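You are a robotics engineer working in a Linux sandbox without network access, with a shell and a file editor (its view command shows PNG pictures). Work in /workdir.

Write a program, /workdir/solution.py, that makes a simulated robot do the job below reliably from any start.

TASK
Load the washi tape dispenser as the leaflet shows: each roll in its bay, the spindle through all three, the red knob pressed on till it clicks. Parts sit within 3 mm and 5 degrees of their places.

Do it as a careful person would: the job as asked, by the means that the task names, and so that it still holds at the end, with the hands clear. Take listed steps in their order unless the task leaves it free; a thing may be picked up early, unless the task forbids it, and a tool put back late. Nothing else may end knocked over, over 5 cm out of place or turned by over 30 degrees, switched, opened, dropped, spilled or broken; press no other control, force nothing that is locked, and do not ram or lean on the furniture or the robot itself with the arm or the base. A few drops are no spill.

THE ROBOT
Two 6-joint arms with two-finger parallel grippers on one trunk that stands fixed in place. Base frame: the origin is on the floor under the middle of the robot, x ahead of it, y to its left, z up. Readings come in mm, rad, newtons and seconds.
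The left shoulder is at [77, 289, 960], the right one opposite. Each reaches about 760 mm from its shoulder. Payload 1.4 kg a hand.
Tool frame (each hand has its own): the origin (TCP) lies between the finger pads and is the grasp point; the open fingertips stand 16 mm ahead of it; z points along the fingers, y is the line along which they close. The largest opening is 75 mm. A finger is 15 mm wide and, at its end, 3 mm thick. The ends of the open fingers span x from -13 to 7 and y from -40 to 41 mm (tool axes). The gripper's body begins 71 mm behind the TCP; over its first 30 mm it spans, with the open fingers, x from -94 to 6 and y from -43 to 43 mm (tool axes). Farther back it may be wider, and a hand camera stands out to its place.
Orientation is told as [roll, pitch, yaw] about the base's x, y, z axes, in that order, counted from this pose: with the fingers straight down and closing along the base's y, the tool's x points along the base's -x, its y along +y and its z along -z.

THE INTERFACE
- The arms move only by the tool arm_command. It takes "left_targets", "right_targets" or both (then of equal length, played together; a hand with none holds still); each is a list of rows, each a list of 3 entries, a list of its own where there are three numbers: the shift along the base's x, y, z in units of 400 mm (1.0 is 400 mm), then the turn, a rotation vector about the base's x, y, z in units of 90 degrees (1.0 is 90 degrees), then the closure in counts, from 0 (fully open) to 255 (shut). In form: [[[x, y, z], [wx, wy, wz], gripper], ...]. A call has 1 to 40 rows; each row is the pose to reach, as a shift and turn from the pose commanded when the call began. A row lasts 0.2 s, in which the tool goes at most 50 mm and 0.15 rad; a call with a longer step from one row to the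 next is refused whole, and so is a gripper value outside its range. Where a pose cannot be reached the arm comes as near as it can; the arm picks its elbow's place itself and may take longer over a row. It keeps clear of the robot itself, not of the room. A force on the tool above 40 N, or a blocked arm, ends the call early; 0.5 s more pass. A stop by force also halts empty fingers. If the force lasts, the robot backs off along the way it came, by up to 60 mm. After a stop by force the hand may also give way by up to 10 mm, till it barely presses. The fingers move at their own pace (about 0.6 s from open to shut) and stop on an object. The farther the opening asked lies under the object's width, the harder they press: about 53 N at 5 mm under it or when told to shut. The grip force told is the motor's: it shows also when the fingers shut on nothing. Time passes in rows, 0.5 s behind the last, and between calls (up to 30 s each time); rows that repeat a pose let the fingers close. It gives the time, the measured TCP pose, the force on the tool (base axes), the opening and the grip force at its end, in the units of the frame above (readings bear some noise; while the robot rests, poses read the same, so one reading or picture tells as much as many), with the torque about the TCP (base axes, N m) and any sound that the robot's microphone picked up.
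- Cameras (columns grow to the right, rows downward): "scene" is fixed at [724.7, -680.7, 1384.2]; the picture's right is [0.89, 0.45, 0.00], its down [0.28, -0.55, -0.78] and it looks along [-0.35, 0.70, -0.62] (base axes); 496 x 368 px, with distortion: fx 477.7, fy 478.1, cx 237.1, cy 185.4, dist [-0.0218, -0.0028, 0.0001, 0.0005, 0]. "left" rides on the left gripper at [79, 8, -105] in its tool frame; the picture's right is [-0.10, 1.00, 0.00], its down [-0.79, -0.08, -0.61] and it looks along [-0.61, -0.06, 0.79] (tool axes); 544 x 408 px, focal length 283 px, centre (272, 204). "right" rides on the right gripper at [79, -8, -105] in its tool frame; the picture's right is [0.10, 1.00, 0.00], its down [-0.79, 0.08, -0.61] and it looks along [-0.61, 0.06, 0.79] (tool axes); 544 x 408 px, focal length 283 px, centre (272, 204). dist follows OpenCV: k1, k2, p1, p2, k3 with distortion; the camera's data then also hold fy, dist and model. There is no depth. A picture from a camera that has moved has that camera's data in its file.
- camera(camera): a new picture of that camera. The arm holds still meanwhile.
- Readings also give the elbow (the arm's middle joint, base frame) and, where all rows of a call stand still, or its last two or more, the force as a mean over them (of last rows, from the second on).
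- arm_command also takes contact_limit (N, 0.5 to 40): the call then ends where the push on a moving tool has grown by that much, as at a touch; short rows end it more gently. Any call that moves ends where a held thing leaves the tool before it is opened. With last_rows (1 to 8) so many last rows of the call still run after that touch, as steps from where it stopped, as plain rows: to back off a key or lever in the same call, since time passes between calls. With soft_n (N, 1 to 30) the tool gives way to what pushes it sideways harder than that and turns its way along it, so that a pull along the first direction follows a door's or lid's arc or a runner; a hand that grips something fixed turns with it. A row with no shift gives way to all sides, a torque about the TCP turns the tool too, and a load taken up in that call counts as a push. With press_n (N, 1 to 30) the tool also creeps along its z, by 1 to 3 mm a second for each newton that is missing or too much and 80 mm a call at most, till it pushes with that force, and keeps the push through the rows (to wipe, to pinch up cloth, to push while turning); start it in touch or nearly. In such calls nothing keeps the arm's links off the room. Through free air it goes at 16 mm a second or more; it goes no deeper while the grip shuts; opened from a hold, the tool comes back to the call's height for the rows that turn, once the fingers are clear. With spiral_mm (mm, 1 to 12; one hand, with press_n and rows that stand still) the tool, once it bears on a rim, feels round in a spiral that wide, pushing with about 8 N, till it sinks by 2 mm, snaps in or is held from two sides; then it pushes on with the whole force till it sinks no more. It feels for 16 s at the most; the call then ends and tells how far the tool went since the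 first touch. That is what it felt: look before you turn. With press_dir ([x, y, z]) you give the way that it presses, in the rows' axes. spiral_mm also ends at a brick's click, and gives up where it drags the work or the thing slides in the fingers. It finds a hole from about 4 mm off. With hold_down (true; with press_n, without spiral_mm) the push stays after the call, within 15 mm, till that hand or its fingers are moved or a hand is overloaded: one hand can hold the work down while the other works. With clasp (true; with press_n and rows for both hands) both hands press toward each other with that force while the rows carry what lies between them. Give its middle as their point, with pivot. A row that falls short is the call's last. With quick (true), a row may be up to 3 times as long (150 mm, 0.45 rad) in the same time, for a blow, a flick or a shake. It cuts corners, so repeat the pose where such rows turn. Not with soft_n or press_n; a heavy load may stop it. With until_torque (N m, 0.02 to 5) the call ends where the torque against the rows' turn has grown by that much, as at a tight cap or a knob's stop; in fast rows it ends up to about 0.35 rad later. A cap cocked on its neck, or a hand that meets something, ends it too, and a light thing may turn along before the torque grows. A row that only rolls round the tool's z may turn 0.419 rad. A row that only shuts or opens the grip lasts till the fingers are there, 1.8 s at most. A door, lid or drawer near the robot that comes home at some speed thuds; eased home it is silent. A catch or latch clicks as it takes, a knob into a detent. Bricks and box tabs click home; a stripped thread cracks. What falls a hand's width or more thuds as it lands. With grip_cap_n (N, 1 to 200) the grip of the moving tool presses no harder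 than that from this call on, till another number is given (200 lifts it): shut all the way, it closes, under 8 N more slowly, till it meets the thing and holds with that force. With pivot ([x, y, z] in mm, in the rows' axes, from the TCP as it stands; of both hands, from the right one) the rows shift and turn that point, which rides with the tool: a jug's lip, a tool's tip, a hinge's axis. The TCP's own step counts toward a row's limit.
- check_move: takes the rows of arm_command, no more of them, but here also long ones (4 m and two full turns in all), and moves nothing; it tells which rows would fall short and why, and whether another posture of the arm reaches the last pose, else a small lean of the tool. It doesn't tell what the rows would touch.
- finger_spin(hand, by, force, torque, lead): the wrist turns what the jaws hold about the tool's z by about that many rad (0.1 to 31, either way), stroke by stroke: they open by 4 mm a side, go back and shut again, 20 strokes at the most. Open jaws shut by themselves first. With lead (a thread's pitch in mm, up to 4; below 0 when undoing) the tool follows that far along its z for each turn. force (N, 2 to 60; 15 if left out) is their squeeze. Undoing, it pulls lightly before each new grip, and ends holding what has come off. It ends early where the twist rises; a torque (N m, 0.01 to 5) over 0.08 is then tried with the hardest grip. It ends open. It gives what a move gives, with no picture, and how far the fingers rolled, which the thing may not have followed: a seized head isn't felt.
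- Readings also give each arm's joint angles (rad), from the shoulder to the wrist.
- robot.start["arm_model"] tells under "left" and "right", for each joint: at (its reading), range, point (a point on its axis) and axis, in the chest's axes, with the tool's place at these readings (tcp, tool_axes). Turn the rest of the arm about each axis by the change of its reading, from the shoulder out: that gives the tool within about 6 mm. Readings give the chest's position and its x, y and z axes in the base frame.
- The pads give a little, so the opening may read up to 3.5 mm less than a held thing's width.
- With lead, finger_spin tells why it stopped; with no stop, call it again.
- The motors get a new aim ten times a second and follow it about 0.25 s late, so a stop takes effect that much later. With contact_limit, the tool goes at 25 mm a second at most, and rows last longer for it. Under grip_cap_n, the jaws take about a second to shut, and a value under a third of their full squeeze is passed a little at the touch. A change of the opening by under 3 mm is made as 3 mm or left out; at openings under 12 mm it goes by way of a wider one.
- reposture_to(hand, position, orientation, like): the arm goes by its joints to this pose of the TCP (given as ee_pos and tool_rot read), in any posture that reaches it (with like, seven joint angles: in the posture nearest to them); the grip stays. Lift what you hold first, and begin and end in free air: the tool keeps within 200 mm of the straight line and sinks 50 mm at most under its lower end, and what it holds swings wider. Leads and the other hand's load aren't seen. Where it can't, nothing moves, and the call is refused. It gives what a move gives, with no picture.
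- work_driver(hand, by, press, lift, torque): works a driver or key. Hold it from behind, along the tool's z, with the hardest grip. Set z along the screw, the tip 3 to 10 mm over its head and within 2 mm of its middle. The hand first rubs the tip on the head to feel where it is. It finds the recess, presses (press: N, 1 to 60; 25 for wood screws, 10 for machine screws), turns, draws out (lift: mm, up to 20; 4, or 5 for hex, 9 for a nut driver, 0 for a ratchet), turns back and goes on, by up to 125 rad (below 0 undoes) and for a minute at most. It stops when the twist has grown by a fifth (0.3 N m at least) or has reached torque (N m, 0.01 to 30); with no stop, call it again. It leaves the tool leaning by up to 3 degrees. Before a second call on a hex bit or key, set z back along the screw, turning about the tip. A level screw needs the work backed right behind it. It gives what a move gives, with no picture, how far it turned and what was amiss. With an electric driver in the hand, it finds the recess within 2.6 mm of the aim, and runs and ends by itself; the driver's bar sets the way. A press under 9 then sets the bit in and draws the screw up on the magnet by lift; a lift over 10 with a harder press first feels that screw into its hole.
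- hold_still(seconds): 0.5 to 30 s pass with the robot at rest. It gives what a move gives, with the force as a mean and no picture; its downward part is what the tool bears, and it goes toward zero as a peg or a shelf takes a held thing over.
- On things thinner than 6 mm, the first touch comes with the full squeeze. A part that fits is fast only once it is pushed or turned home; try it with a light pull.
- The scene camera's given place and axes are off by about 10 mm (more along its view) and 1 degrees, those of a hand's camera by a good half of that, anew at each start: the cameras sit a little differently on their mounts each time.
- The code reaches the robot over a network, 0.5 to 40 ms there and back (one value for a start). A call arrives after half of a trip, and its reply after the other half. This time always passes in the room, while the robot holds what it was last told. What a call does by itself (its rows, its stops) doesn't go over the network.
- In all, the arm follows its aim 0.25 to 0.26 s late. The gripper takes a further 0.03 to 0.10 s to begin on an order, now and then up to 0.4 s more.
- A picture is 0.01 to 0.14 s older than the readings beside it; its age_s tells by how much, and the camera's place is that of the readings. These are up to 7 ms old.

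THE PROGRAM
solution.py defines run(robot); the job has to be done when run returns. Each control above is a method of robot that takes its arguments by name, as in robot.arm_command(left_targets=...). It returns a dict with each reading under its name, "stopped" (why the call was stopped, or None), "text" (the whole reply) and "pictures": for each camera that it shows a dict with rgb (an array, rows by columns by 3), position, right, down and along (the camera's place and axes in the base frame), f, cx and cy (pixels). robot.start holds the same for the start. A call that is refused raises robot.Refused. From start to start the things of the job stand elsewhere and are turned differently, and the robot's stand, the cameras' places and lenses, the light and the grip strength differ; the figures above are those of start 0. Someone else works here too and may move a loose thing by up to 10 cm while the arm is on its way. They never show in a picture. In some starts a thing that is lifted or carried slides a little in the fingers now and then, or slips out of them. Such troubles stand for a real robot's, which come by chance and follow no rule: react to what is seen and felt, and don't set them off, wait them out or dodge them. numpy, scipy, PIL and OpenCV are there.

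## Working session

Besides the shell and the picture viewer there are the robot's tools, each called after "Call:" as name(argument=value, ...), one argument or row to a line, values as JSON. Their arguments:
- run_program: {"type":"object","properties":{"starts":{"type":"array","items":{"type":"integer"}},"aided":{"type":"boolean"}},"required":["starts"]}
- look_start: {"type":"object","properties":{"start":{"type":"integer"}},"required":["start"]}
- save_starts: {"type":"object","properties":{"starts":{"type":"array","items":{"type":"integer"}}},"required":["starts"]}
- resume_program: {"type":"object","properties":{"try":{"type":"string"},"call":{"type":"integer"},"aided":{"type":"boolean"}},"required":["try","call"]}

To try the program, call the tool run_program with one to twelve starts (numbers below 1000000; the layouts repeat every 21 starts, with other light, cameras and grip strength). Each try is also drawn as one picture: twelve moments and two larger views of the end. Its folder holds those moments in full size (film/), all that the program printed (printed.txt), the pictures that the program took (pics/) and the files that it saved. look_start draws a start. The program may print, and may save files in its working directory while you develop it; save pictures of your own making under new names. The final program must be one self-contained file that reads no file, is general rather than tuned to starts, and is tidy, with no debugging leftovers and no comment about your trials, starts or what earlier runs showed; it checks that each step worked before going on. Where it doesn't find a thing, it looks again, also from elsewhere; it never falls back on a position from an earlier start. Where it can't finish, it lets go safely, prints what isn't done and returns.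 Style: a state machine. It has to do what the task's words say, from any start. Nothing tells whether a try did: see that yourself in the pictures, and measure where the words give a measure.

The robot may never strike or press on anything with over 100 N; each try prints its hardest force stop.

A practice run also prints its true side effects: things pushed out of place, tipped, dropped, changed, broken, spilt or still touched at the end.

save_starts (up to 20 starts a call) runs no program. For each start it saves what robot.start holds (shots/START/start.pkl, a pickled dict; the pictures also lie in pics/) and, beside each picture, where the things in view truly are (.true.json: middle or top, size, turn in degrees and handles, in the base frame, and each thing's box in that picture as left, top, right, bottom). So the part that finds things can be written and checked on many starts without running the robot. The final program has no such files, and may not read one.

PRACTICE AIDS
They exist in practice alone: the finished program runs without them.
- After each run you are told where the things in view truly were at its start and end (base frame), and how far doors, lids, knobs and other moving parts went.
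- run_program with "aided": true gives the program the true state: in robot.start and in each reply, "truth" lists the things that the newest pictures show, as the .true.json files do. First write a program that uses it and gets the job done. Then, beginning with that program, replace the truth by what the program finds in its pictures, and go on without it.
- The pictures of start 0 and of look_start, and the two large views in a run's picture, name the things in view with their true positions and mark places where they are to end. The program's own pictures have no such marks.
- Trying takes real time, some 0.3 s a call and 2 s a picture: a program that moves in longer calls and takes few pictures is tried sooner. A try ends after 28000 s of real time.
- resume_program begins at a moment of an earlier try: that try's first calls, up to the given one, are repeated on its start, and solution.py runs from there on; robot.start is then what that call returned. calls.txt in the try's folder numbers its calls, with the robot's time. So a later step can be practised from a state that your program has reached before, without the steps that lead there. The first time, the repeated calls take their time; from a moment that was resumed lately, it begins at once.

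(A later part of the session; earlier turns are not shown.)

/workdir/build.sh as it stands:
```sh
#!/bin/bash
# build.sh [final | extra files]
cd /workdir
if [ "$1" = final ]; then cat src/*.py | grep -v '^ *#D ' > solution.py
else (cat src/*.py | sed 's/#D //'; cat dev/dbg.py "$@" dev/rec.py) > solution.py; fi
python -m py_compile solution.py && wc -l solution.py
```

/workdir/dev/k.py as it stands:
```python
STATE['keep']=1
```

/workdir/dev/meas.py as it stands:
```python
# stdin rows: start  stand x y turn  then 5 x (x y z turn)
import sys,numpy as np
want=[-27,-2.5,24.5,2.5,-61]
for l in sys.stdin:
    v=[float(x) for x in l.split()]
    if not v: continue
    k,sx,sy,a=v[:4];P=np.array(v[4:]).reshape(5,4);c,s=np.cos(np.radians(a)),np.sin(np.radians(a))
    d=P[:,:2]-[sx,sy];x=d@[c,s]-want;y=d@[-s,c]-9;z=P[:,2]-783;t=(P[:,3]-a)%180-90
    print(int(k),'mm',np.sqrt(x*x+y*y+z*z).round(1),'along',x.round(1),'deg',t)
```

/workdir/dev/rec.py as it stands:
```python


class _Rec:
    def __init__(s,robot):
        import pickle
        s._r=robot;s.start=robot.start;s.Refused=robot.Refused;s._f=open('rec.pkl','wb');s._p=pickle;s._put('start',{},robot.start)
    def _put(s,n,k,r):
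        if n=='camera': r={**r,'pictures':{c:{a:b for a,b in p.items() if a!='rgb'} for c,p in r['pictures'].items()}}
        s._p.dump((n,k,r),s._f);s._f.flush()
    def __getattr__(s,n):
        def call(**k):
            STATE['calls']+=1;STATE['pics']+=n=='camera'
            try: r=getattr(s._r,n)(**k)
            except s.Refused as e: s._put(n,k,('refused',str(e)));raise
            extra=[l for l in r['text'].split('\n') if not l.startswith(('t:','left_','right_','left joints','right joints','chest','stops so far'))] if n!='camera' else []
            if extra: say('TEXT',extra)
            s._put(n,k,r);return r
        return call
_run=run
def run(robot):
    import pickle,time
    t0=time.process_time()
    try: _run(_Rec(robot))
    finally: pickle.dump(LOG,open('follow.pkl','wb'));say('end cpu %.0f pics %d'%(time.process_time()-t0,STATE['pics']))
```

View /workdir/runs/037_start125/film.png

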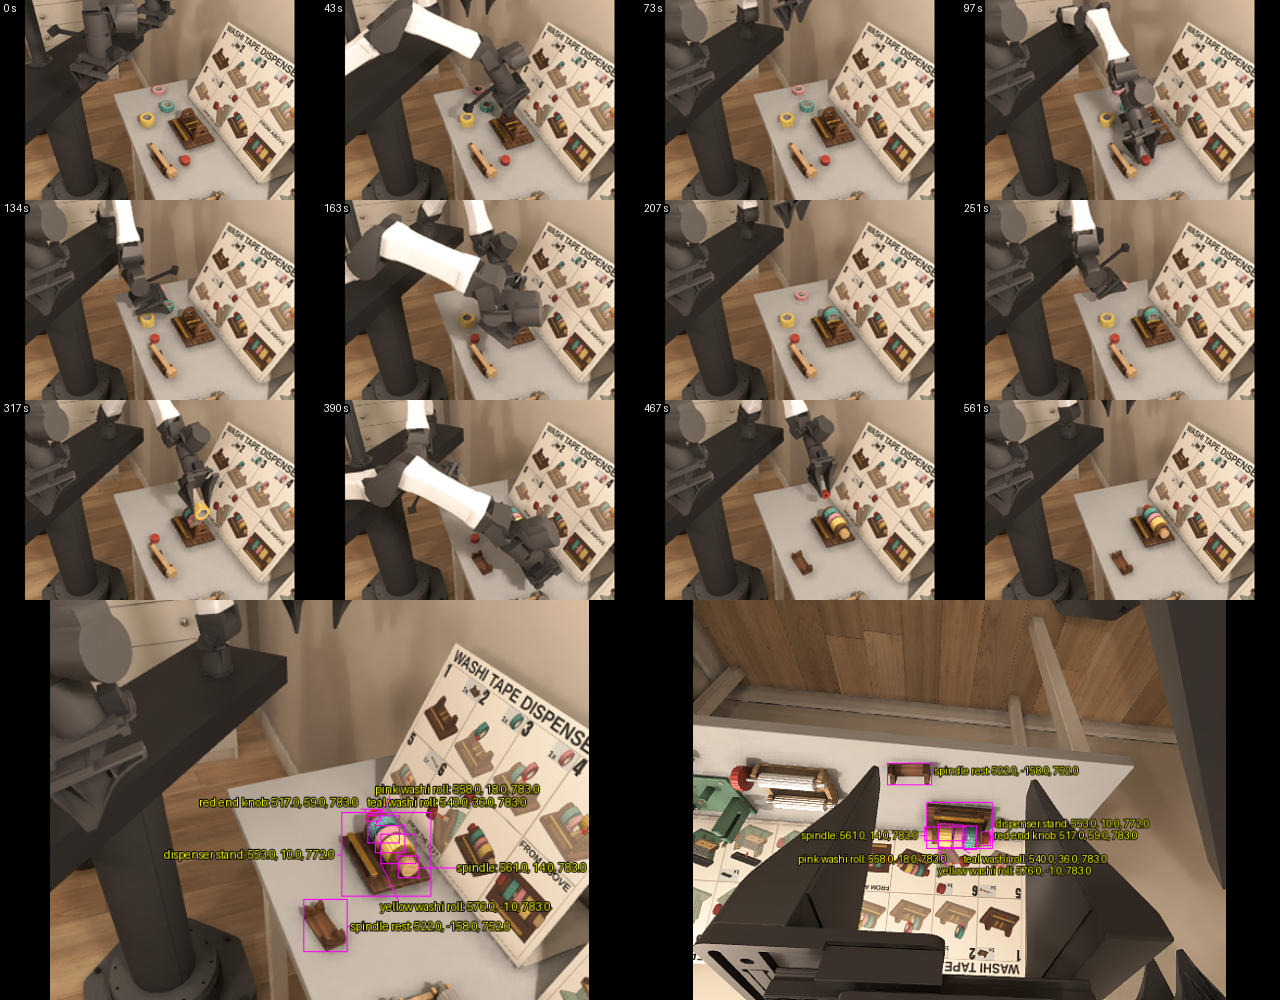

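Call:
run_program(
  starts=[136,137,138,139,140,141,142,143,144,145,146,147],
)

```text
start 136: the program ran to its end; ended at 440 s after 272 calls; force stops 0; side effects: none; picture: runs/038_start136/film.png
truly, at the start (base frame, mm): dispenser stand middle [580.0, -94.0, 772.0], turned -3.0 degrees; teal washi roll middle [541.0, 181.0, 750.0], turned 115.0 degrees; pink washi roll middle [450.0, 139.0, 748.0], turned 71.0 degrees; yellow washi roll middle [602.0, 85.0, 753.0], turned 165.0 degrees; spindle middle [459.0, 24.0, 764.0], turned -110.0 degrees; red end knob middle [534.0, 248.0, 749.0], turned 24.0 degrees; spindle rest middle [457.0, 18.0, 752.0], turned -110.0 degrees; red-wheeled roller middle [490.0, -301.0, 767.0], turned 60.0 degrees; roller rest middle [522.0, -290.0, 754.0], turned -90.0 degrees; plain fluted roller middle [554.0, -290.0, 767.0], turned 42.0 degrees
truly, at the end (base frame, mm): dispenser stand middle [483.0, -120.0, 772.0], turned -99.0 degrees; teal washi roll middle [496.0, -95.0, 783.0], turned -9.0 degrees; pink washi roll middle [492.0, -119.0, 783.0], turned 171.0 degrees; yellow washi roll middle [487.0, -146.0, 783.0], turned -9.0 degrees; spindle middle [491.0, -124.0, 783.0], turned 171.0 degrees; red end knob middle [501.0, -62.0, 783.0], turned -9.0 degrees; red-wheeled roller middle [490.0, -301.0, 767.0], turned 5.0 degrees; bearing block middle [467.0, -460.0, 752.0], turned -90.0 degrees; roller rest middle [522.0, -290.0, 754.0], turned -90.0 degrees; plain fluted roller middle [554.0, -290.0, 767.0], turned 41.0 degrees; spindle rest middle [458.0, 18.0, 752.0], turned -109.0 degrees

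start 137: the program ran to its end; ended at 504 s after 311 calls; force stops 0; side effects: none; picture: runs/038_start137/film.png
truly, at the start (base frame, mm): dispenser stand middle [579.0, -40.0, 772.0], turned -34.0 degrees; teal washi roll middle [360.0, 65.0, 750.0], turned 101.0 degrees; pink washi roll middle [454.0, 144.0, 748.0], turned 141.0 degrees; yellow washi roll middle [485.0, 73.0, 753.0], turned 117.0 degrees; spindle middle [477.0, -96.0, 764.0], turned -32.0 degrees; red end knob middle [326.0, 126.0, 749.0], turned -33.0 degrees; spindle rest middle [482.0, -99.0, 752.0], turned -32.0 degrees; dispenser leaflet middle [637.0, 147.0, 880.0], turned -45.0 degrees
truly, at the end (base frame, mm): dispenser stand middle [519.0, -17.0, 772.0], turned -41.0 degrees; teal washi roll middle [504.0, 8.0, 783.0], turned -131.0 degrees; pink washi roll middle [523.0, -9.0, 783.0], turned -131.0 degrees; yellow washi roll middle [543.0, -26.0, 783.0], turned 49.0 degrees; spindle middle [526.0, -12.0, 783.0], turned -131.0 degrees; red end knob middle [479.0, 29.0, 783.0], turned 49.0 degrees; spindle rest middle [482.0, -100.0, 752.0], turned -32.0 degrees; dispenser leaflet middle [637.0, 147.0, 880.0], turned -45.0 degrees

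start 138: the program ran to its end; ended at 502 s after 313 calls; force stops 0; side effects: none; picture: runs/038_start138/film.png
truly, at the start (base frame, mm): dispenser stand middle [551.0, -64.0, 772.0], turned -41.0 degrees; teal washi roll middle [432.0, 33.0, 750.0], turned -152.0 degrees; pink washi roll middle [348.0, 3.0, 748.0], turned -148.0 degrees; yellow washi roll middle [417.0, -94.0, 753.0], turned -63.0 degrees; spindle middle [519.0, -220.0, 764.0], turned -59.0 degrees; red end knob middle [695.0, -166.0, 749.0], turned -80.0 degrees; spindle rest middle [522.0, -225.0, 752.0], turned -59.0 degrees; dispenser leaflet middle [652.0, 58.0, 880.0], turned -45.0 degrees
truly, at the end (base frame, mm): dispenser stand middle [536.0, -57.0, 772.0], turned -49.0 degrees; teal washi roll middle [525.0, -31.0, 783.0], turned -139.0 degrees; pink washi roll middle [542.0, -50.0, 783.0], turned 41.0 degrees; yellow washi roll middle [559.0, -69.0, 783.0], turned 41.0 degrees; spindle middle [545.0, -53.0, 783.0], turned -139.0 degrees; red end knob middle [503.0, -5.0, 783.0], turned 41.0 degrees; spindle rest middle [522.0, -225.0, 752.0], turned -60.0 degrees

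start 139: the program ran to its end; ended at 421 s after 261 calls; force stops 0; side effects: none; picture: runs/038_start139/film.png
truly, at the start (base frame, mm): dispenser stand middle [547.0, 68.0, 772.0], turned 41.0 degrees; teal washi roll middle [429.0, 178.0, 750.0], turned -144.0 degrees; pink washi roll middle [276.0, 226.0, 748.0], turned 136.0 degrees; yellow washi roll middle [330.0, 75.0, 753.0], turned -165.0 degrees; spindle middle [452.0, -5.0, 764.0], turned -41.0 degrees; red end knob middle [339.0, 251.0, 749.0], turned 152.0 degrees; spindle rest middle [456.0, -9.0, 752.0], turned -41.0 degrees; dispenser leaflet middle [617.0, 235.0, 880.0], turned -45.0 degrees
truly, at the end (base frame, mm): dispenser stand middle [498.0, 96.0, 772.0], turned -40.0 degrees; teal washi roll middle [483.0, 120.0, 783.0], turned -130.0 degrees; pink washi roll middle [503.0, 104.0, 783.0], turned 50.0 degrees; yellow washi roll middle [522.0, 87.0, 783.0], turned -130.0 degrees; spindle middle [506.0, 101.0, 783.0], turned -130.0 degrees; red end knob middle [458.0, 142.0, 783.0], turned -130.0 degrees; dispenser leaflet middle [617.0, 235.0, 880.0], turned -45.0 degrees; spindle rest middle [455.0, -10.0, 752.0], turned -43.0 degrees
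fetch: the stand isn't where it was expected

start 140: the program ran to its end; ended at 472 s after 285 calls; force stops 0; side effects: none; picture: runs/038_start140/film.png
truly, at the start (base frame, mm): dispenser stand middle [539.0, 63.0, 772.0], turned -171.0 degrees; teal washi roll middle [542.0, 164.0, 750.0], turned 1.0 degrees; pink washi roll middle [560.0, 234.0, 748.0], turned 108.0 degrees; yellow washi roll middle [596.0, -43.0, 753.0], turned 19.0 degrees; spindle middle [533.0, -133.0, 764.0], turned -87.0 degrees; red end knob middle [475.0, -46.0, 749.0], turned 129.0 degrees; bearing block middle [467.0, -460.0, 752.0], turned -90.0 degrees; bearing block middle [467.0, -520.0, 752.0], turned -90.0 degrees; red-wheeled roller middle [490.0, -301.0, 767.0], turned 60.0 degrees; roller rest middle [522.0, -290.0, 754.0], turned -90.0 degrees; feed plate middle [497.0, -650.0, 750.0], turned -90.0 degrees; plain fluted roller middle [554.0, -290.0, 767.0], turned 42.0 degrees; top bar middle [592.0, -660.0, 746.0], turned -90.0 degrees
truly, at the end (base frame, mm): dispenser stand middle [540.0, 59.0, 772.0], turned -70.0 degrees; teal washi roll middle [540.0, 87.0, 783.0], turned -160.0 degrees; pink washi roll middle [548.0, 64.0, 783.0], turned 20.0 degrees; yellow washi roll middle [557.0, 40.0, 783.0], turned -160.0 degrees; spindle middle [550.0, 60.0, 783.0], turned -160.0 degrees; red end knob middle [529.0, 119.0, 783.0], turned -160.0 degrees; red-wheeled roller middle [490.0, -301.0, 767.0], turned 60.0 degrees; bearing block middle [467.0, -460.0, 752.0], turned -90.0 degrees; roller rest middle [522.0, -290.0, 754.0], turned -90.0 degrees; plain fluted roller middle [554.0, -290.0, 767.0], turned 42.0 degrees; spindle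 rest middle [532.0, -139.0, 752.0], turned -88.0 degrees

start 141: the program ran to its end; ended at 478 s after 295 calls; force stops 0; side effects: none; picture: runs/038_start141/film.png
truly, at the start (base frame, mm): dispenser stand middle [535.0, 62.0, 772.0], turned 134.0 degrees; teal washi roll middle [409.0, 194.0, 750.0], turned -11.0 degrees; pink washi roll middle [274.0, 212.0, 748.0], turned 89.0 degrees; yellow washi roll middle [334.0, 157.0, 753.0], turned 56.0 degrees; spindle middle [457.0, -14.0, 764.0], turned -57.0 degrees; red end knob middle [375.0, 77.0, 749.0], turned 159.0 degrees; spindle rest middle [461.0, -19.0, 752.0], turned -57.0 degrees; dispenser leaflet middle [649.0, 167.0, 880.0], turned -47.0 degrees
truly, at the end (base frame, mm): dispenser stand middle [477.0, 101.0, 772.0], turned -50.0 degrees; teal washi roll middle [467.0, 127.0, 783.0], turned 40.0 degrees; pink washi roll middle [483.0, 108.0, 783.0], turned -140.0 degrees; yellow washi roll middle [499.0, 88.0, 783.0], turned -140.0 degrees; spindle middle [485.0, 104.0, 783.0], turned -140.0 degrees; red end knob middle [445.0, 153.0, 783.0], turned -140.0 degrees; spindle rest middle [460.0, -20.0, 752.0], turned -57.0 degrees; dispenser leaflet middle [649.0, 167.0, 880.0], turned -47.0 degrees

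start 142: the program ran to its end; ended at 449 s after 272 calls; force stops 0; side effects: none; picture: runs/038_start142/film.png
truly, at the start (base frame, mm): dispenser stand middle [508.0, 17.0, 772.0], turned -53.0 degrees; teal washi roll middle [445.0, 131.0, 750.0], turned -125.0 degrees; pink washi roll middle [386.0, 177.0, 748.0], turned -131.0 degrees; yellow washi roll middle [280.0, 9.0, 753.0], turned 57.0 degrees; spindle middle [574.0, -175.0, 764.0], turned -47.0 degrees; red end knob middle [629.0, -130.0, 749.0], turned 56.0 degrees; dispenser leaflet middle [625.0, 139.0, 880.0], turned -47.0 degrees; spindle rest middle [578.0, -180.0, 752.0], turned -47.0 degrees
truly, at the end (base frame, mm): dispenser stand middle [448.0, -36.0, 772.0], turned -60.0 degrees; teal washi roll middle [442.0, -8.0, 783.0], turned 30.0 degrees; pink washi roll middle [454.0, -30.0, 783.0], turned -150.0 degrees; yellow washi roll middle [467.0, -53.0, 783.0], turned 30.0 degrees; spindle middle [456.0, -34.0, 783.0], turned 30.0 degrees; red end knob middle [425.0, 21.0, 783.0], turned -150.0 degrees; spindle rest middle [577.0, -180.0, 752.0], turned -46.0 degrees; dispenser leaflet middle [625.0, 139.0, 880.0], turned -47.0 degrees
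fetch: the stand isn't where it was expected

start 143: the program ran to its end; ended at 423 s after 261 calls; force stops 0; side effects: none; picture: runs/038_start143/film.png
truly, at the start (base frame, mm): dispenser stand middle [567.0, -43.0, 772.0], turned -87.0 degrees; teal washi roll middle [566.0, -228.0, 750.0], turned 133.0 degrees; pink washi roll middle [566.0, 125.0, 748.0], turned 86.0 degrees; yellow washi roll middle [460.0, 42.0, 753.0], turned -44.0 degrees; spindle middle [451.0, -77.0, 764.0], turned -76.0 degrees; red end knob middle [469.0, 116.0, 749.0], turned -176.0 degrees; spindle rest middle [453.0, -83.0, 752.0], turned -76.0 degrees; red-wheeled roller middle [490.0, -401.0, 767.0], turned 60.0 degrees; roller rest middle [522.0, -390.0, 754.0], turned -90.0 degrees; plain fluted roller middle [554.0, -390.0, 767.0], turned 42.0 degrees; dispenser leaflet middle [737.0, -85.0, 880.0], turned -90.0 degrees
truly, at the end (base frame, mm): dispenser stand middle [564.0, -22.0, 772.0], turned -90.0 degrees; teal washi roll middle [573.0, 4.0, 783.0], turned -180.0 degrees; pink washi roll middle [573.0, -20.0, 783.0], turned -180.0 degrees; yellow washi roll middle [573.0, -47.0, 783.0], turned -180.0 degrees; spindle middle [573.0, -25.0, 783.0], turned -180.0 degrees; red end knob middle [572.0, 38.0, 783.0], turned -180.0 degrees; red-wheeled roller middle [490.0, -401.0, 767.0], turned 60.0 degrees; roller rest middle [522.0, -390.0, 754.0], turned -90.0 degrees; plain fluted roller middle [554.0, -390.0, 767.0], turned 42.0 degrees; spindle rest middle [452.0, -83.0, 752.0], turned -78.0 degrees; bearing block middle [467.0, -560.0, 752.0], turned -90.0 degrees; bearing block middle [467.0, -620.0, 752.0], turned -90.0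 degrees

start 144: the program ran to its end; ended at 555 s after 337 calls; force stops 1, the hardest at 40 N; side effects: none; picture: runs/038_start144/film.png
truly, at the start (base frame, mm): dispenser stand middle [554.0, -10.0, 772.0], turned -44.0 degrees; teal washi roll middle [384.0, 41.0, 750.0], turned -157.0 degrees; pink washi roll middle [403.0, 155.0, 748.0], turned -46.0 degrees; yellow washi roll middle [431.0, -56.0, 753.0], turned 168.0 degrees; spindle middle [535.0, -142.0, 764.0], turned -66.0 degrees; red end knob middle [356.0, 112.0, 749.0], turned -22.0 degrees; spindle rest middle [538.0, -148.0, 752.0], turned -66.0 degrees; dispenser leaflet middle [652.0, 129.0, 880.0], turned -45.0 degrees
truly, at the end (base frame, mm): dispenser stand middle [472.0, 94.0, 772.0], turned -44.0 degrees; teal washi roll middle [458.0, 119.0, 783.0], turned -134.0 degrees; pink washi roll middle [477.0, 102.0, 783.0], turned 46.0 degrees; yellow washi roll middle [495.0, 84.0, 783.0], turned -134.0 degrees; spindle middle [480.0, 99.0, 783.0], turned -134.0 degrees; red end knob middle [435.0, 143.0, 783.0], turned 46.0 degrees; spindle rest middle [538.0, -148.0, 752.0], turned -64.0 degrees; dispenser leaflet middle [652.0, 129.0, 880.0], turned -45.0 degrees
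fetch: something is in the way
fetch: stopped in row 3 (left hand): the force on the tool passed its limit at 40 N (the readings are from after the stop); the commanded pose is now the measured one

start 145: the program ran to its end; ended at 459 s after 296 calls; force stops 0; side effects: none; picture: runs/038_start145/film.png
truly, at the start (base frame, mm): dispenser stand middle [572.0, 46.0, 772.0], turned -49.0 degrees; teal washi roll middle [414.0, 177.0, 750.0], turned 179.0 degrees; pink washi roll middle [337.0, 96.0, 748.0], turned -144.0 degrees; yellow washi roll middle [419.0, 47.0, 753.0], turned 70.0 degrees; spindle middle [490.0, -83.0, 764.0], turned -41.0 degrees; red end knob middle [497.0, 149.0, 749.0], turned 178.0 degrees; spindle rest middle [494.0, -87.0, 752.0], turned -41.0 degrees; dispenser leaflet middle [677.0, 159.0, 880.0], turned -46.0 degrees
truly, at the end (base frame, mm): dispenser stand middle [543.0, 20.0, 772.0], turned -50.0 degrees; teal washi roll middle [532.0, 47.0, 783.0], turned 40.0 degrees; pink washi roll middle [548.0, 28.0, 783.0], turned 40.0 degrees; yellow washi roll middle [565.0, 8.0, 783.0], turned -140.0 degrees; spindle middle [551.0, 24.0, 783.0], turned -140.0 degrees; red end knob middle [511.0, 73.0, 783.0], turned -140.0 degrees; spindle rest middle [494.0, -88.0, 752.0], turned -41.0 degrees; dispenser leaflet middle [677.0, 159.0, 880.0], turned -46.0 degrees
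fetch: the teal isn't where it was expected

start 146: the program ran to its end; ended at 523 s after 313 calls; force stops 0; side effects: none; picture: runs/038_start146/film.png
truly, at the start (base frame, mm): dispenser stand middle [553.0, 0.0, 772.0], turned -43.0 degrees; teal washi roll middle [435.0, 80.0, 750.0], turned -53.0 degrees; pink washi roll middle [366.0, 159.0, 748.0], turned 11.0 degrees; yellow washi roll middle [404.0, -17.0, 753.0], turned -66.0 degrees; spindle middle [517.0, -154.0, 764.0], turned -36.0 degrees; red end knob middle [579.0, -121.0, 749.0], turned 0.0 degrees
truly, at the end (base frame, mm): dispenser stand middle [552.0, 0.0, 772.0], turned -43.0 degrees; teal washi roll middle [538.0, 25.0, 783.0], turned 47.0 degrees; pink washi roll middle [557.0, 9.0, 783.0], turned 47.0 degrees; yellow washi roll middle [575.0, -9.0, 783.0], turned 47.0 degrees; spindle middle [560.0, 5.0, 783.0], turned -133.0 degrees; red end knob middle [514.0, 48.0, 783.0], turned 47.0 degrees; spindle rest middle [522.0, -158.0, 752.0], turned -37.0 degrees
fetch: the knob isn't where it was
thread_spindle: something is in the way

start 147: the program ran to its end; ended at 477 s after 290 calls; force stops 0; side effects: none; picture: runs/038_start147/film.png
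truly, at the start (base frame, mm): dispenser stand middle [545.0, -85.0, 772.0], turned -52.0 degrees; teal washi roll middle [451.0, 3.0, 750.0], turned -26.0 degrees; pink washi roll middle [401.0, 122.0, 748.0], turned 96.0 degrees; yellow washi roll middle [342.0, -7.0, 753.0], turned 59.0 degrees; spindle middle [544.0, -234.0, 764.0], turned -43.0 degrees; red end knob middle [421.0, -163.0, 749.0], turned 37.0 degrees; dispenser leaflet middle [652.0, 58.0, 880.0], turned -45.0 degrees; spindle rest middle [549.0, -238.0, 752.0], turned -43.0 degrees
truly, at the end (base frame, mm): dispenser stand middle [544.0, -84.0, 772.0], turned -51.0 degrees; teal washi roll middle [533.0, -57.0, 783.0], turned 39.0 degrees; pink washi roll middle [550.0, -77.0, 783.0], turned -141.0 degrees; yellow washi roll middle [566.0, -97.0, 783.0], turned 39.0 degrees; spindle middle [552.0, -81.0, 783.0], turned -141.0 degrees; red end knob middle [513.0, -31.0, 783.0], turned 39.0 degrees; spindle rest middle [549.0, -239.0, 752.0], turned -43.0 degrees
fetch: stopped in row 9 (left hand): the held thing left the tool; the commanded pose is now the measured one
```

```bash
cd /workdir; ./build.sh dev/k.py; cd dev; python meas.py <<'E'
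136 483 -120 -99 496 -95 783 -9 492 -119 783 171 487 -146 783 -9 491 -124 783 171 501 -62 783 -9
137 519 -17 -41 504 8 783 -131 523 -9 783 -131 543 -26 783 49 526 -12 783 -131 479 29 783 49
138 536 -57 -49 525 -31 783 -139 542 -50 783 41 559 -69 783 41 545 -53 783 -139 503 -5 783 41
139 498 96 -40 483 120 783 -130 503 104 783 50 522 87 783 -130 506 101 783 -130 458 142 783 -130
140 540 59 -70 540 87 783 -160 548 64 783 20 557 40 783 -160 550 60 783 -160 529 119 783 -160
141 477 101 -50 467 127 783 40 483 108 783 -140 499 88 783 -140 485 104 783 -140 445 153 783 -140
142 448 -36 -60 442 -8 783 30 454 -30 783 -150 467 -53 783 30 456 -34 783 30 425 21 783 -150
143 564 -22 -90 573 4 783 -180 573 -20 783 -180 573 -47 783 -180 573 -25 783 -180 572 38 783 -180
144 472 94 -44 458 119 783 -134 477 102 783 46 495 84 783 -134 480 99 783 -134 435 143 783 46
145 543 20 -50 532 47 783 40 548 28 783 40 565 8 783 -140 551 24 783 -140 511 73 783 -140
146 552 0 -43 538 25 783 47 557 9 783 47 575 -9 783 47 560 5 783 -133 514 48 783 47
147 544 -84 -51 533 -57 783 39 550 -77 783 -141 566 -97 783 39 552 -81 783 -141 513 -31 783 39
E
```

```text
2416 solution.py
136 mm [0.3 0.3 1.1 0.5 0.9] along [0.3 0.1 0.6 0.2 0.9] deg [0. 0. 0. 0. 0.]
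137 mm [0.7 0.4 0.5 0.8 0.8] along [-0.7  0.3 -0.5 -0.5  0.6] deg [0. 0. 0. 0. 0.]
138 mm [0.3 1.2 0.6 0.6 0.2] along [ 0.2  1.2 -0.4  0.4  0.1] deg [0. 0. 0. 0. 0.]
139 mm [0.3 1.2 0.6 0.4 0.9] along [ 0.1  1.2 -0.3  0.4  0.8] deg [0. 0. 0. 0. 0.]
140 mm [0.9 0.6 1.  0.7 1.5] along [ 0.7  0.5 -0.8 -0.   0.9] deg [0. 0. 0. 0. 0.]
141 mm [0.7 1.  0.6 1.  0.6] along [ 0.7  1.  -0.4  0.3  0.6] deg [0. 0. 0. 0. 0.]
142 mm [0.3 0.9 1.1 1.1 0.4] along [-0.2  0.3 -0.3 -0.2  0.1] deg [0. 0. 0. 0. 0.]
143 mm [1.  0.5 0.5 0.5 1.4] along [1.  0.5 0.5 0.5 1. ] deg [0. 0. 0. 0. 0.]
144 mm [0.9 0.6 1.  0.3 0.6] along [-0.4  0.5 -1.  -0.2  0.3] deg [0. 0. 0. 0. 0.]
145 mm [0.8 0.4 1.2 0.5 0.6] along [-0.8 -0.4 -1.2 -0.4 -0.2] deg [0. 0. 0. 0. 0.]
146 mm [0.4 1.  1.5 0.1 0.5] along [-0.3  0.  -1.5 -0.1  0.5] deg [0. 0. 0. 0. 0.]
147 mm [1.1 0.8 0.6 0.9 0.4] along [-0.9  0.8 -0.6  0.2  0.3] deg [0. 0. 0. 0. 0.]
```

Call:
run_program(
  starts=[136,144,146],
  aided=true,
)

```text
start 136: the program ran to its end; ended at 411 s after 251 calls; force stops 0; side effects: none; picture: runs/039_start136/film.png
truly, at the start (base frame, mm): dispenser stand middle [580.0, -94.0, 772.0], turned -3.0 degrees; teal washi roll middle [541.0, 181.0, 750.0], turned 115.0 degrees; pink washi roll middle [450.0, 139.0, 748.0], turned 71.0 degrees; yellow washi roll middle [602.0, 85.0, 753.0], turned 165.0 degrees; spindle middle [459.0, 24.0, 764.0], turned -110.0 degrees; red end knob middle [534.0, 248.0, 749.0], turned 24.0 degrees; spindle rest middle [457.0, 18.0, 752.0], turned -110.0 degrees; red-wheeled roller middle [490.0, -301.0, 767.0], turned 60.0 degrees; roller rest middle [522.0, -290.0, 754.0], turned -90.0 degrees; plain fluted roller middle [554.0, -290.0, 767.0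], turned 42.0 degrees
truly, at the end (base frame, mm): dispenser stand middle [483.0, -118.0, 772.0], turned -100.0 degrees; teal washi roll middle [496.0, -94.0, 783.0], turned -10.0 degrees; pink washi roll middle [492.0, -118.0, 783.0], turned 170.0 degrees; yellow washi roll middle [487.0, -143.0, 783.0], turned -10.0 degrees; spindle middle [491.0, -122.0, 783.0], turned 170.0 degrees; red end knob middle [502.0, -60.0, 783.0], turned -10.0 degrees; red-wheeled roller middle [490.0, -301.0, 767.0], turned 168.0 degrees; bearing block middle [467.0, -460.0, 752.0], turned -90.0 degrees; roller rest middle [522.0, -290.0, 754.0], turned -90.0 degrees; plain fluted roller middle [554.0, -290.0, 767.0], turned 44.0 degrees; spindle rest middle [458.0, 18.0, 752.0], turned -109.0 degrees

start 144: the program ran to its end; ended at 434 s after 277 calls; force stops 0; side effects: none; picture: runs/039_start144/film.png
truly, at the start (base frame, mm): dispenser stand middle [554.0, -10.0, 772.0], turned -44.0 degrees; teal washi roll middle [384.0, 41.0, 750.0], turned -157.0 degrees; pink washi roll middle [403.0, 155.0, 748.0], turned -46.0 degrees; yellow washi roll middle [431.0, -56.0, 753.0], turned 168.0 degrees; spindle middle [535.0, -142.0, 764.0], turned -66.0 degrees; red end knob middle [356.0, 112.0, 749.0], turned -22.0 degrees; spindle rest middle [538.0, -148.0, 752.0], turned -66.0 degrees; dispenser leaflet middle [652.0, 129.0, 880.0], turned -45.0 degrees
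truly, at the end (base frame, mm): dispenser stand middle [521.0, -13.0, 772.0], turned -38.0 degrees; teal washi roll middle [505.0, 11.0, 783.0], turned -128.0 degrees; pink washi roll middle [524.0, -4.0, 783.0], turned 52.0 degrees; yellow washi roll middle [546.0, -21.0, 783.0], turned -128.0 degrees; spindle middle [528.0, -7.0, 783.0], turned -128.0 degrees; red end knob middle [478.0, 32.0, 783.0], turned 52.0 degrees; spindle rest middle [538.0, -148.0, 752.0], turned -65.0 degrees; dispenser leaflet middle [652.0, 129.0, 880.0], turned -45.0 degrees

start 146: the program ran to its end; ended at 510 s after 306 calls; force stops 0; side effects: none; picture: runs/039_start146/film.png
truly, at the start (base frame, mm): dispenser stand middle [553.0, 0.0, 772.0], turned -43.0 degrees; teal washi roll middle [435.0, 80.0, 750.0], turned -53.0 degrees; pink washi roll middle [366.0, 159.0, 748.0], turned 11.0 degrees; yellow washi roll middle [404.0, -17.0, 753.0], turned -66.0 degrees; spindle middle [517.0, -154.0, 764.0], turned -36.0 degrees; red end knob middle [579.0, -121.0, 749.0], turned 0.0 degrees
truly, at the end (base frame, mm): dispenser stand middle [541.0, 3.0, 772.0], turned -50.0 degrees; teal washi roll middle [530.0, 30.0, 783.0], turned 40.0 degrees; pink washi roll middle [546.0, 11.0, 783.0], turned 40.0 degrees; yellow washi roll middle [563.0, -10.0, 783.0], turned 40.0 degrees; spindle middle [550.0, 7.0, 783.0], turned -140.0 degrees; red end knob middle [509.0, 55.0, 783.0], turned -140.0 degrees; spindle rest middle [522.0, -157.0, 752.0], turned -35.0 degrees
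fetch: the teal isn't where it was expected
```

```bash
cd /workdir; ls; ls runs | tail -30; cat runs/039_start136/log.txt | head -120
```

```text
__pycache__
build.sh
dev
pics
runs
shots
solution.py
src
start0
v
036_start121
036_start122
036_start123
037_start124
037_start125
037_start126
037_start127
037_start128
037_start129
037_start130
037_start131
037_start132
037_start133
037_start134
037_start135
038_start136
038_start137
038_start138
038_start139
038_start140
038_start141
038_start142
038_start143
038_start144
038_start145
038_start146
038_start147
039_start136
039_start144
039_start146
  0 == STATE survey
  0 CHECKPOINT survey
  9   finding stand 0 0.64 [582. -96. 739.] [ 1.  -0.1  0. ] [7.4 6.4 7.1 6.5 6. ]
  9   finding stand 0 0.64 [582. -95. 739.] [ 1.  -0.1  0. ] [6.4 7.1 6.5 7.4 6. ]
  9 find stand 0.64
  9   finding teal 0 0.59 [542. 185. 748.] [ 0.  0. -1.] [7.2 7.1 4.6 6.9 4.6]
  9 find teal 0.59
  9   finding pink 0 0.50 [450. 143. 745.] [-0.  0. -1.] [6.4 6.1 4.3 4.5 4.1]
  9 find pink 0.50
  9   finding yellow 0 0.48 [606.  89. 750.] [-0. -0. -1.] [5.8 5.5 5.5 3.8 4. ]
  9 find yellow 0.48
  9   finding spindle 0 0.55 [441. -25. 762.] [ 0.3  0.9 -0. ] [6.  6.  5.1 5.8]
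  9     loosen spindle left [ 8.8 -8.5 11.1 -0.2  6.3  1.3]
  9     loosen spindle left [ 8.8 -8.5 11.1 -0.2  6.3  1.3]
  9   finding spindle 0 0.42 [ 526. -244.  753.] [ 0.1 -1.  -0.2] [5.8 4.7 4.6 4.6 4. ]
  9   finding spindle 0 0.47 [447. -29. 753.] [ 0.4  0.9 -0.1] [5.4 5.7 5.1 5.3]
  9   finding spindle 0 0.48 [445. -27. 753.] [ 0.4  0.9 -0.1] [5.1 5.9 5.2 5.6]
  9   finding spindle 0 0.43 [ 517. -240.  761.] [-0. -1.  0.] [4.6 4.2 4.4 4.3 4.3]
  9 find spindle 0.55
  9   finding knob 0 0.78 [536. 256. 747.] [-0. -0. -1.] [8.7 8.1 8.5]
  9   finding knob 0 0.58 [531. 253. 752.] [ 1.  -0.2 -0. ] [7.  6.3 6.8 6.3]
  9   finding knob 0 0.52 [531. 251. 752.] [-0.5  0.9 -0. ] [6.7 5.  6.2]
  9   finding knob 0 0.58 [532. 253. 752.] [ 1.  -0.1 -0. ] [6.7 7.1 6.3]
  9 find knob 0.78
  9 == STATE choose
  9 CHECKPOINT choose
  9 world sta(581,-91,737|-2) tea(542,186,748|38) pin(450,144,745|100) yel(604,89,750|-178) spi(441,-25,761|70) kno(536,255,746|-103) table 737.7
  9 goal [ 480. -120.] -100 [] now -4.4 then -0.1
  9 == STATE fetch stand right 1.7 [ 480. -120.]
  9 CHECKPOINT fetch
  9 go left 1 2.0
 10 go right 1 2.0
 13     pic 8 r stand 0.63 
 13     pic 8 r teal 0.47 LOW
 13     pic 8 r pink 0.39 LOW
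 13     pic 8 r yellow 0.33 LOW
 13     pic 8 r spindle 0.43 LOW
 13     pic 8 l stand 0.72 
 13     pic 8 l teal 0.71 
 13     pic 8 l pink 0.65 
 13     pic 8 l yellow 0.58 
 13     pic 8 l spindle 0.61 
 13     pic 8 l knob 0.79 
 14   glide right 0 miss 2.2 [1.9 0.5 1. ]
 15   glide right 1 miss 1.8 [ 1.  -0.8 -1.2]
 16     pic 9 r stand 0.67 
 17   glide right 0 miss 1.4 [-0.9  0.9  0.4]
 18     pic 10 r stand 0.66 
 19   glide right 0 miss 4.5 [1.4 1.1 4.1]
 20   glide right 1 miss 0.3 [ 0.1 -0.1 -0.2]
 21 clasp stand 11.9 [ 0.2 -0.1  0.2  0.1 -0.1 -0.1]
 23   glide right 0 miss 3.1 [-2.  -0.9  2.2]
 24     pic 11 r stand 0.64 
 24 == STATE set_down
 24 CHECKPOINT set_down
 24 go right 2 2.0
 27     pic 13 r stand 0.62 
 27     pic 13 r yellow 0.39 LOW
 27     pic 13 r spindle 0.70 
 27     pic 13 l stand 0.76 
 27     pic 13 l teal 0.74 
 27     pic 13 l pink 0.62 
 27     pic 13 l yellow 0.55 
 27     pic 13 l spindle 0.70 
 27     pic 13 l knob 0.84 
 28   glide right 0 miss 3.2 [-1.3 -0.4 -2.9]
 29   glide right 1 miss 2.2 [-1.4 -0.5 -1.6]
 30   glide right 2 miss 1.6 [-0.8 -0.3 -1.3]
 31     pic 14 r stand 0.63 
 32   glide right 0 miss 5.1 [-2.7 -0.9 -4.3]
 35   glide right 0 miss 3.8 [1.5 1.6 3. ]
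 36     pic 15 r stand 0.69 
 36 == STATE choose
 36 CHECKPOINT choose
 36 world sta(482,-119,737|-100) tea(541,185,748|-8) pin(450,142,746|68) yel(604,87,751|118) spi(440,-27,762|70) kno(534,252,747|-120) table 738.4
 36 == STATE fetch teal left 1.8 load
 36 CHECKPOINT fetch
 36 go right 1 2.0
 37 go left 1 2.0
 40     pic 17 l teal 0.69 
 40     pic 17 l pink 0.72 
 40     pic 17 l yellow 0.68 
 40     pic 17 l knob 0.71 
 40     pic 17 r stand 0.61 
 40     pic 17 r teal 0.37 LOW
 40     pic 17 r yellow 0.35 LOW
 40     pic 17 r spindle 0.56 
 41   glide left 0 miss 1.5 [ 0.7 -0.5 -1.2]
 42     pic 18 l teal 0.68 
 43   glide left 0 miss 2.0 [ 1.3 -1.1 -0.9]
 44   glide left 1 miss 1.2 [-0.2 -0.6 -1. ]
 45     pic 19 l teal 0.74 
 46 clasp teal 46.5 [ 0.2 -0.5  1.3 -0.1 -0.1  0.1]
 47   glide left 0 miss 4.8 [0.9 0.3 4.7]
 48     pic 20 l teal 0.77 
 48 == STATE seat_roll
 48 CHECKPOINT seat_roll
 48 go left 1 1.5
 49 go right 1 2.0
 52     pic 22 l stand 0.68 
 52     pic 22 l teal 0.70 
 52     pic 22 r stand 0.64 
 52     pic 22 r teal 0.47 LOW
 53   glide left 0 miss 1.4 [ 0.4  1.  -0.9]
 54   glide left 1 miss 0.9 [-0.4  0.6 -0.6]
 56     pic 24 l stand 0.67 
 56     pic 24 l teal 0.70 
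 56     pic 24 r stand 0.63 
 56     pic 24 r teal 0.47 LOW
 56 bring teal [-22.   9.  98.] off [ 1.6 -0.2  0.7] 1.3 in hand [ 0.4  1.6  0.9 -0.3  1.7 -0.2]
 57   glide left 0 miss 2.2 [ 0.1  0.3 -2.1]
 58   glide left 1 miss 0.7 [0.4 0.1 0.5]
 60     pic 26 l stand 0.69 
 60     pic 26 l teal 0.70 
 60     pic 26 r stand 0.63 
 60     pic 26 r teal 0.47 LOW
 60 bring teal [-22.   9.  98.] off [ 0.5 -0.3 -0.6] 0.2 in hand [ 0.4  1.6  0.8 -0.4  1.8 -0.2]
 61   glide left 0 miss 1.3 [-1.  -0.7 -0.1]
 63     pic 28 l stand 0.74 
 63     pic 28 l teal 0.68 
```

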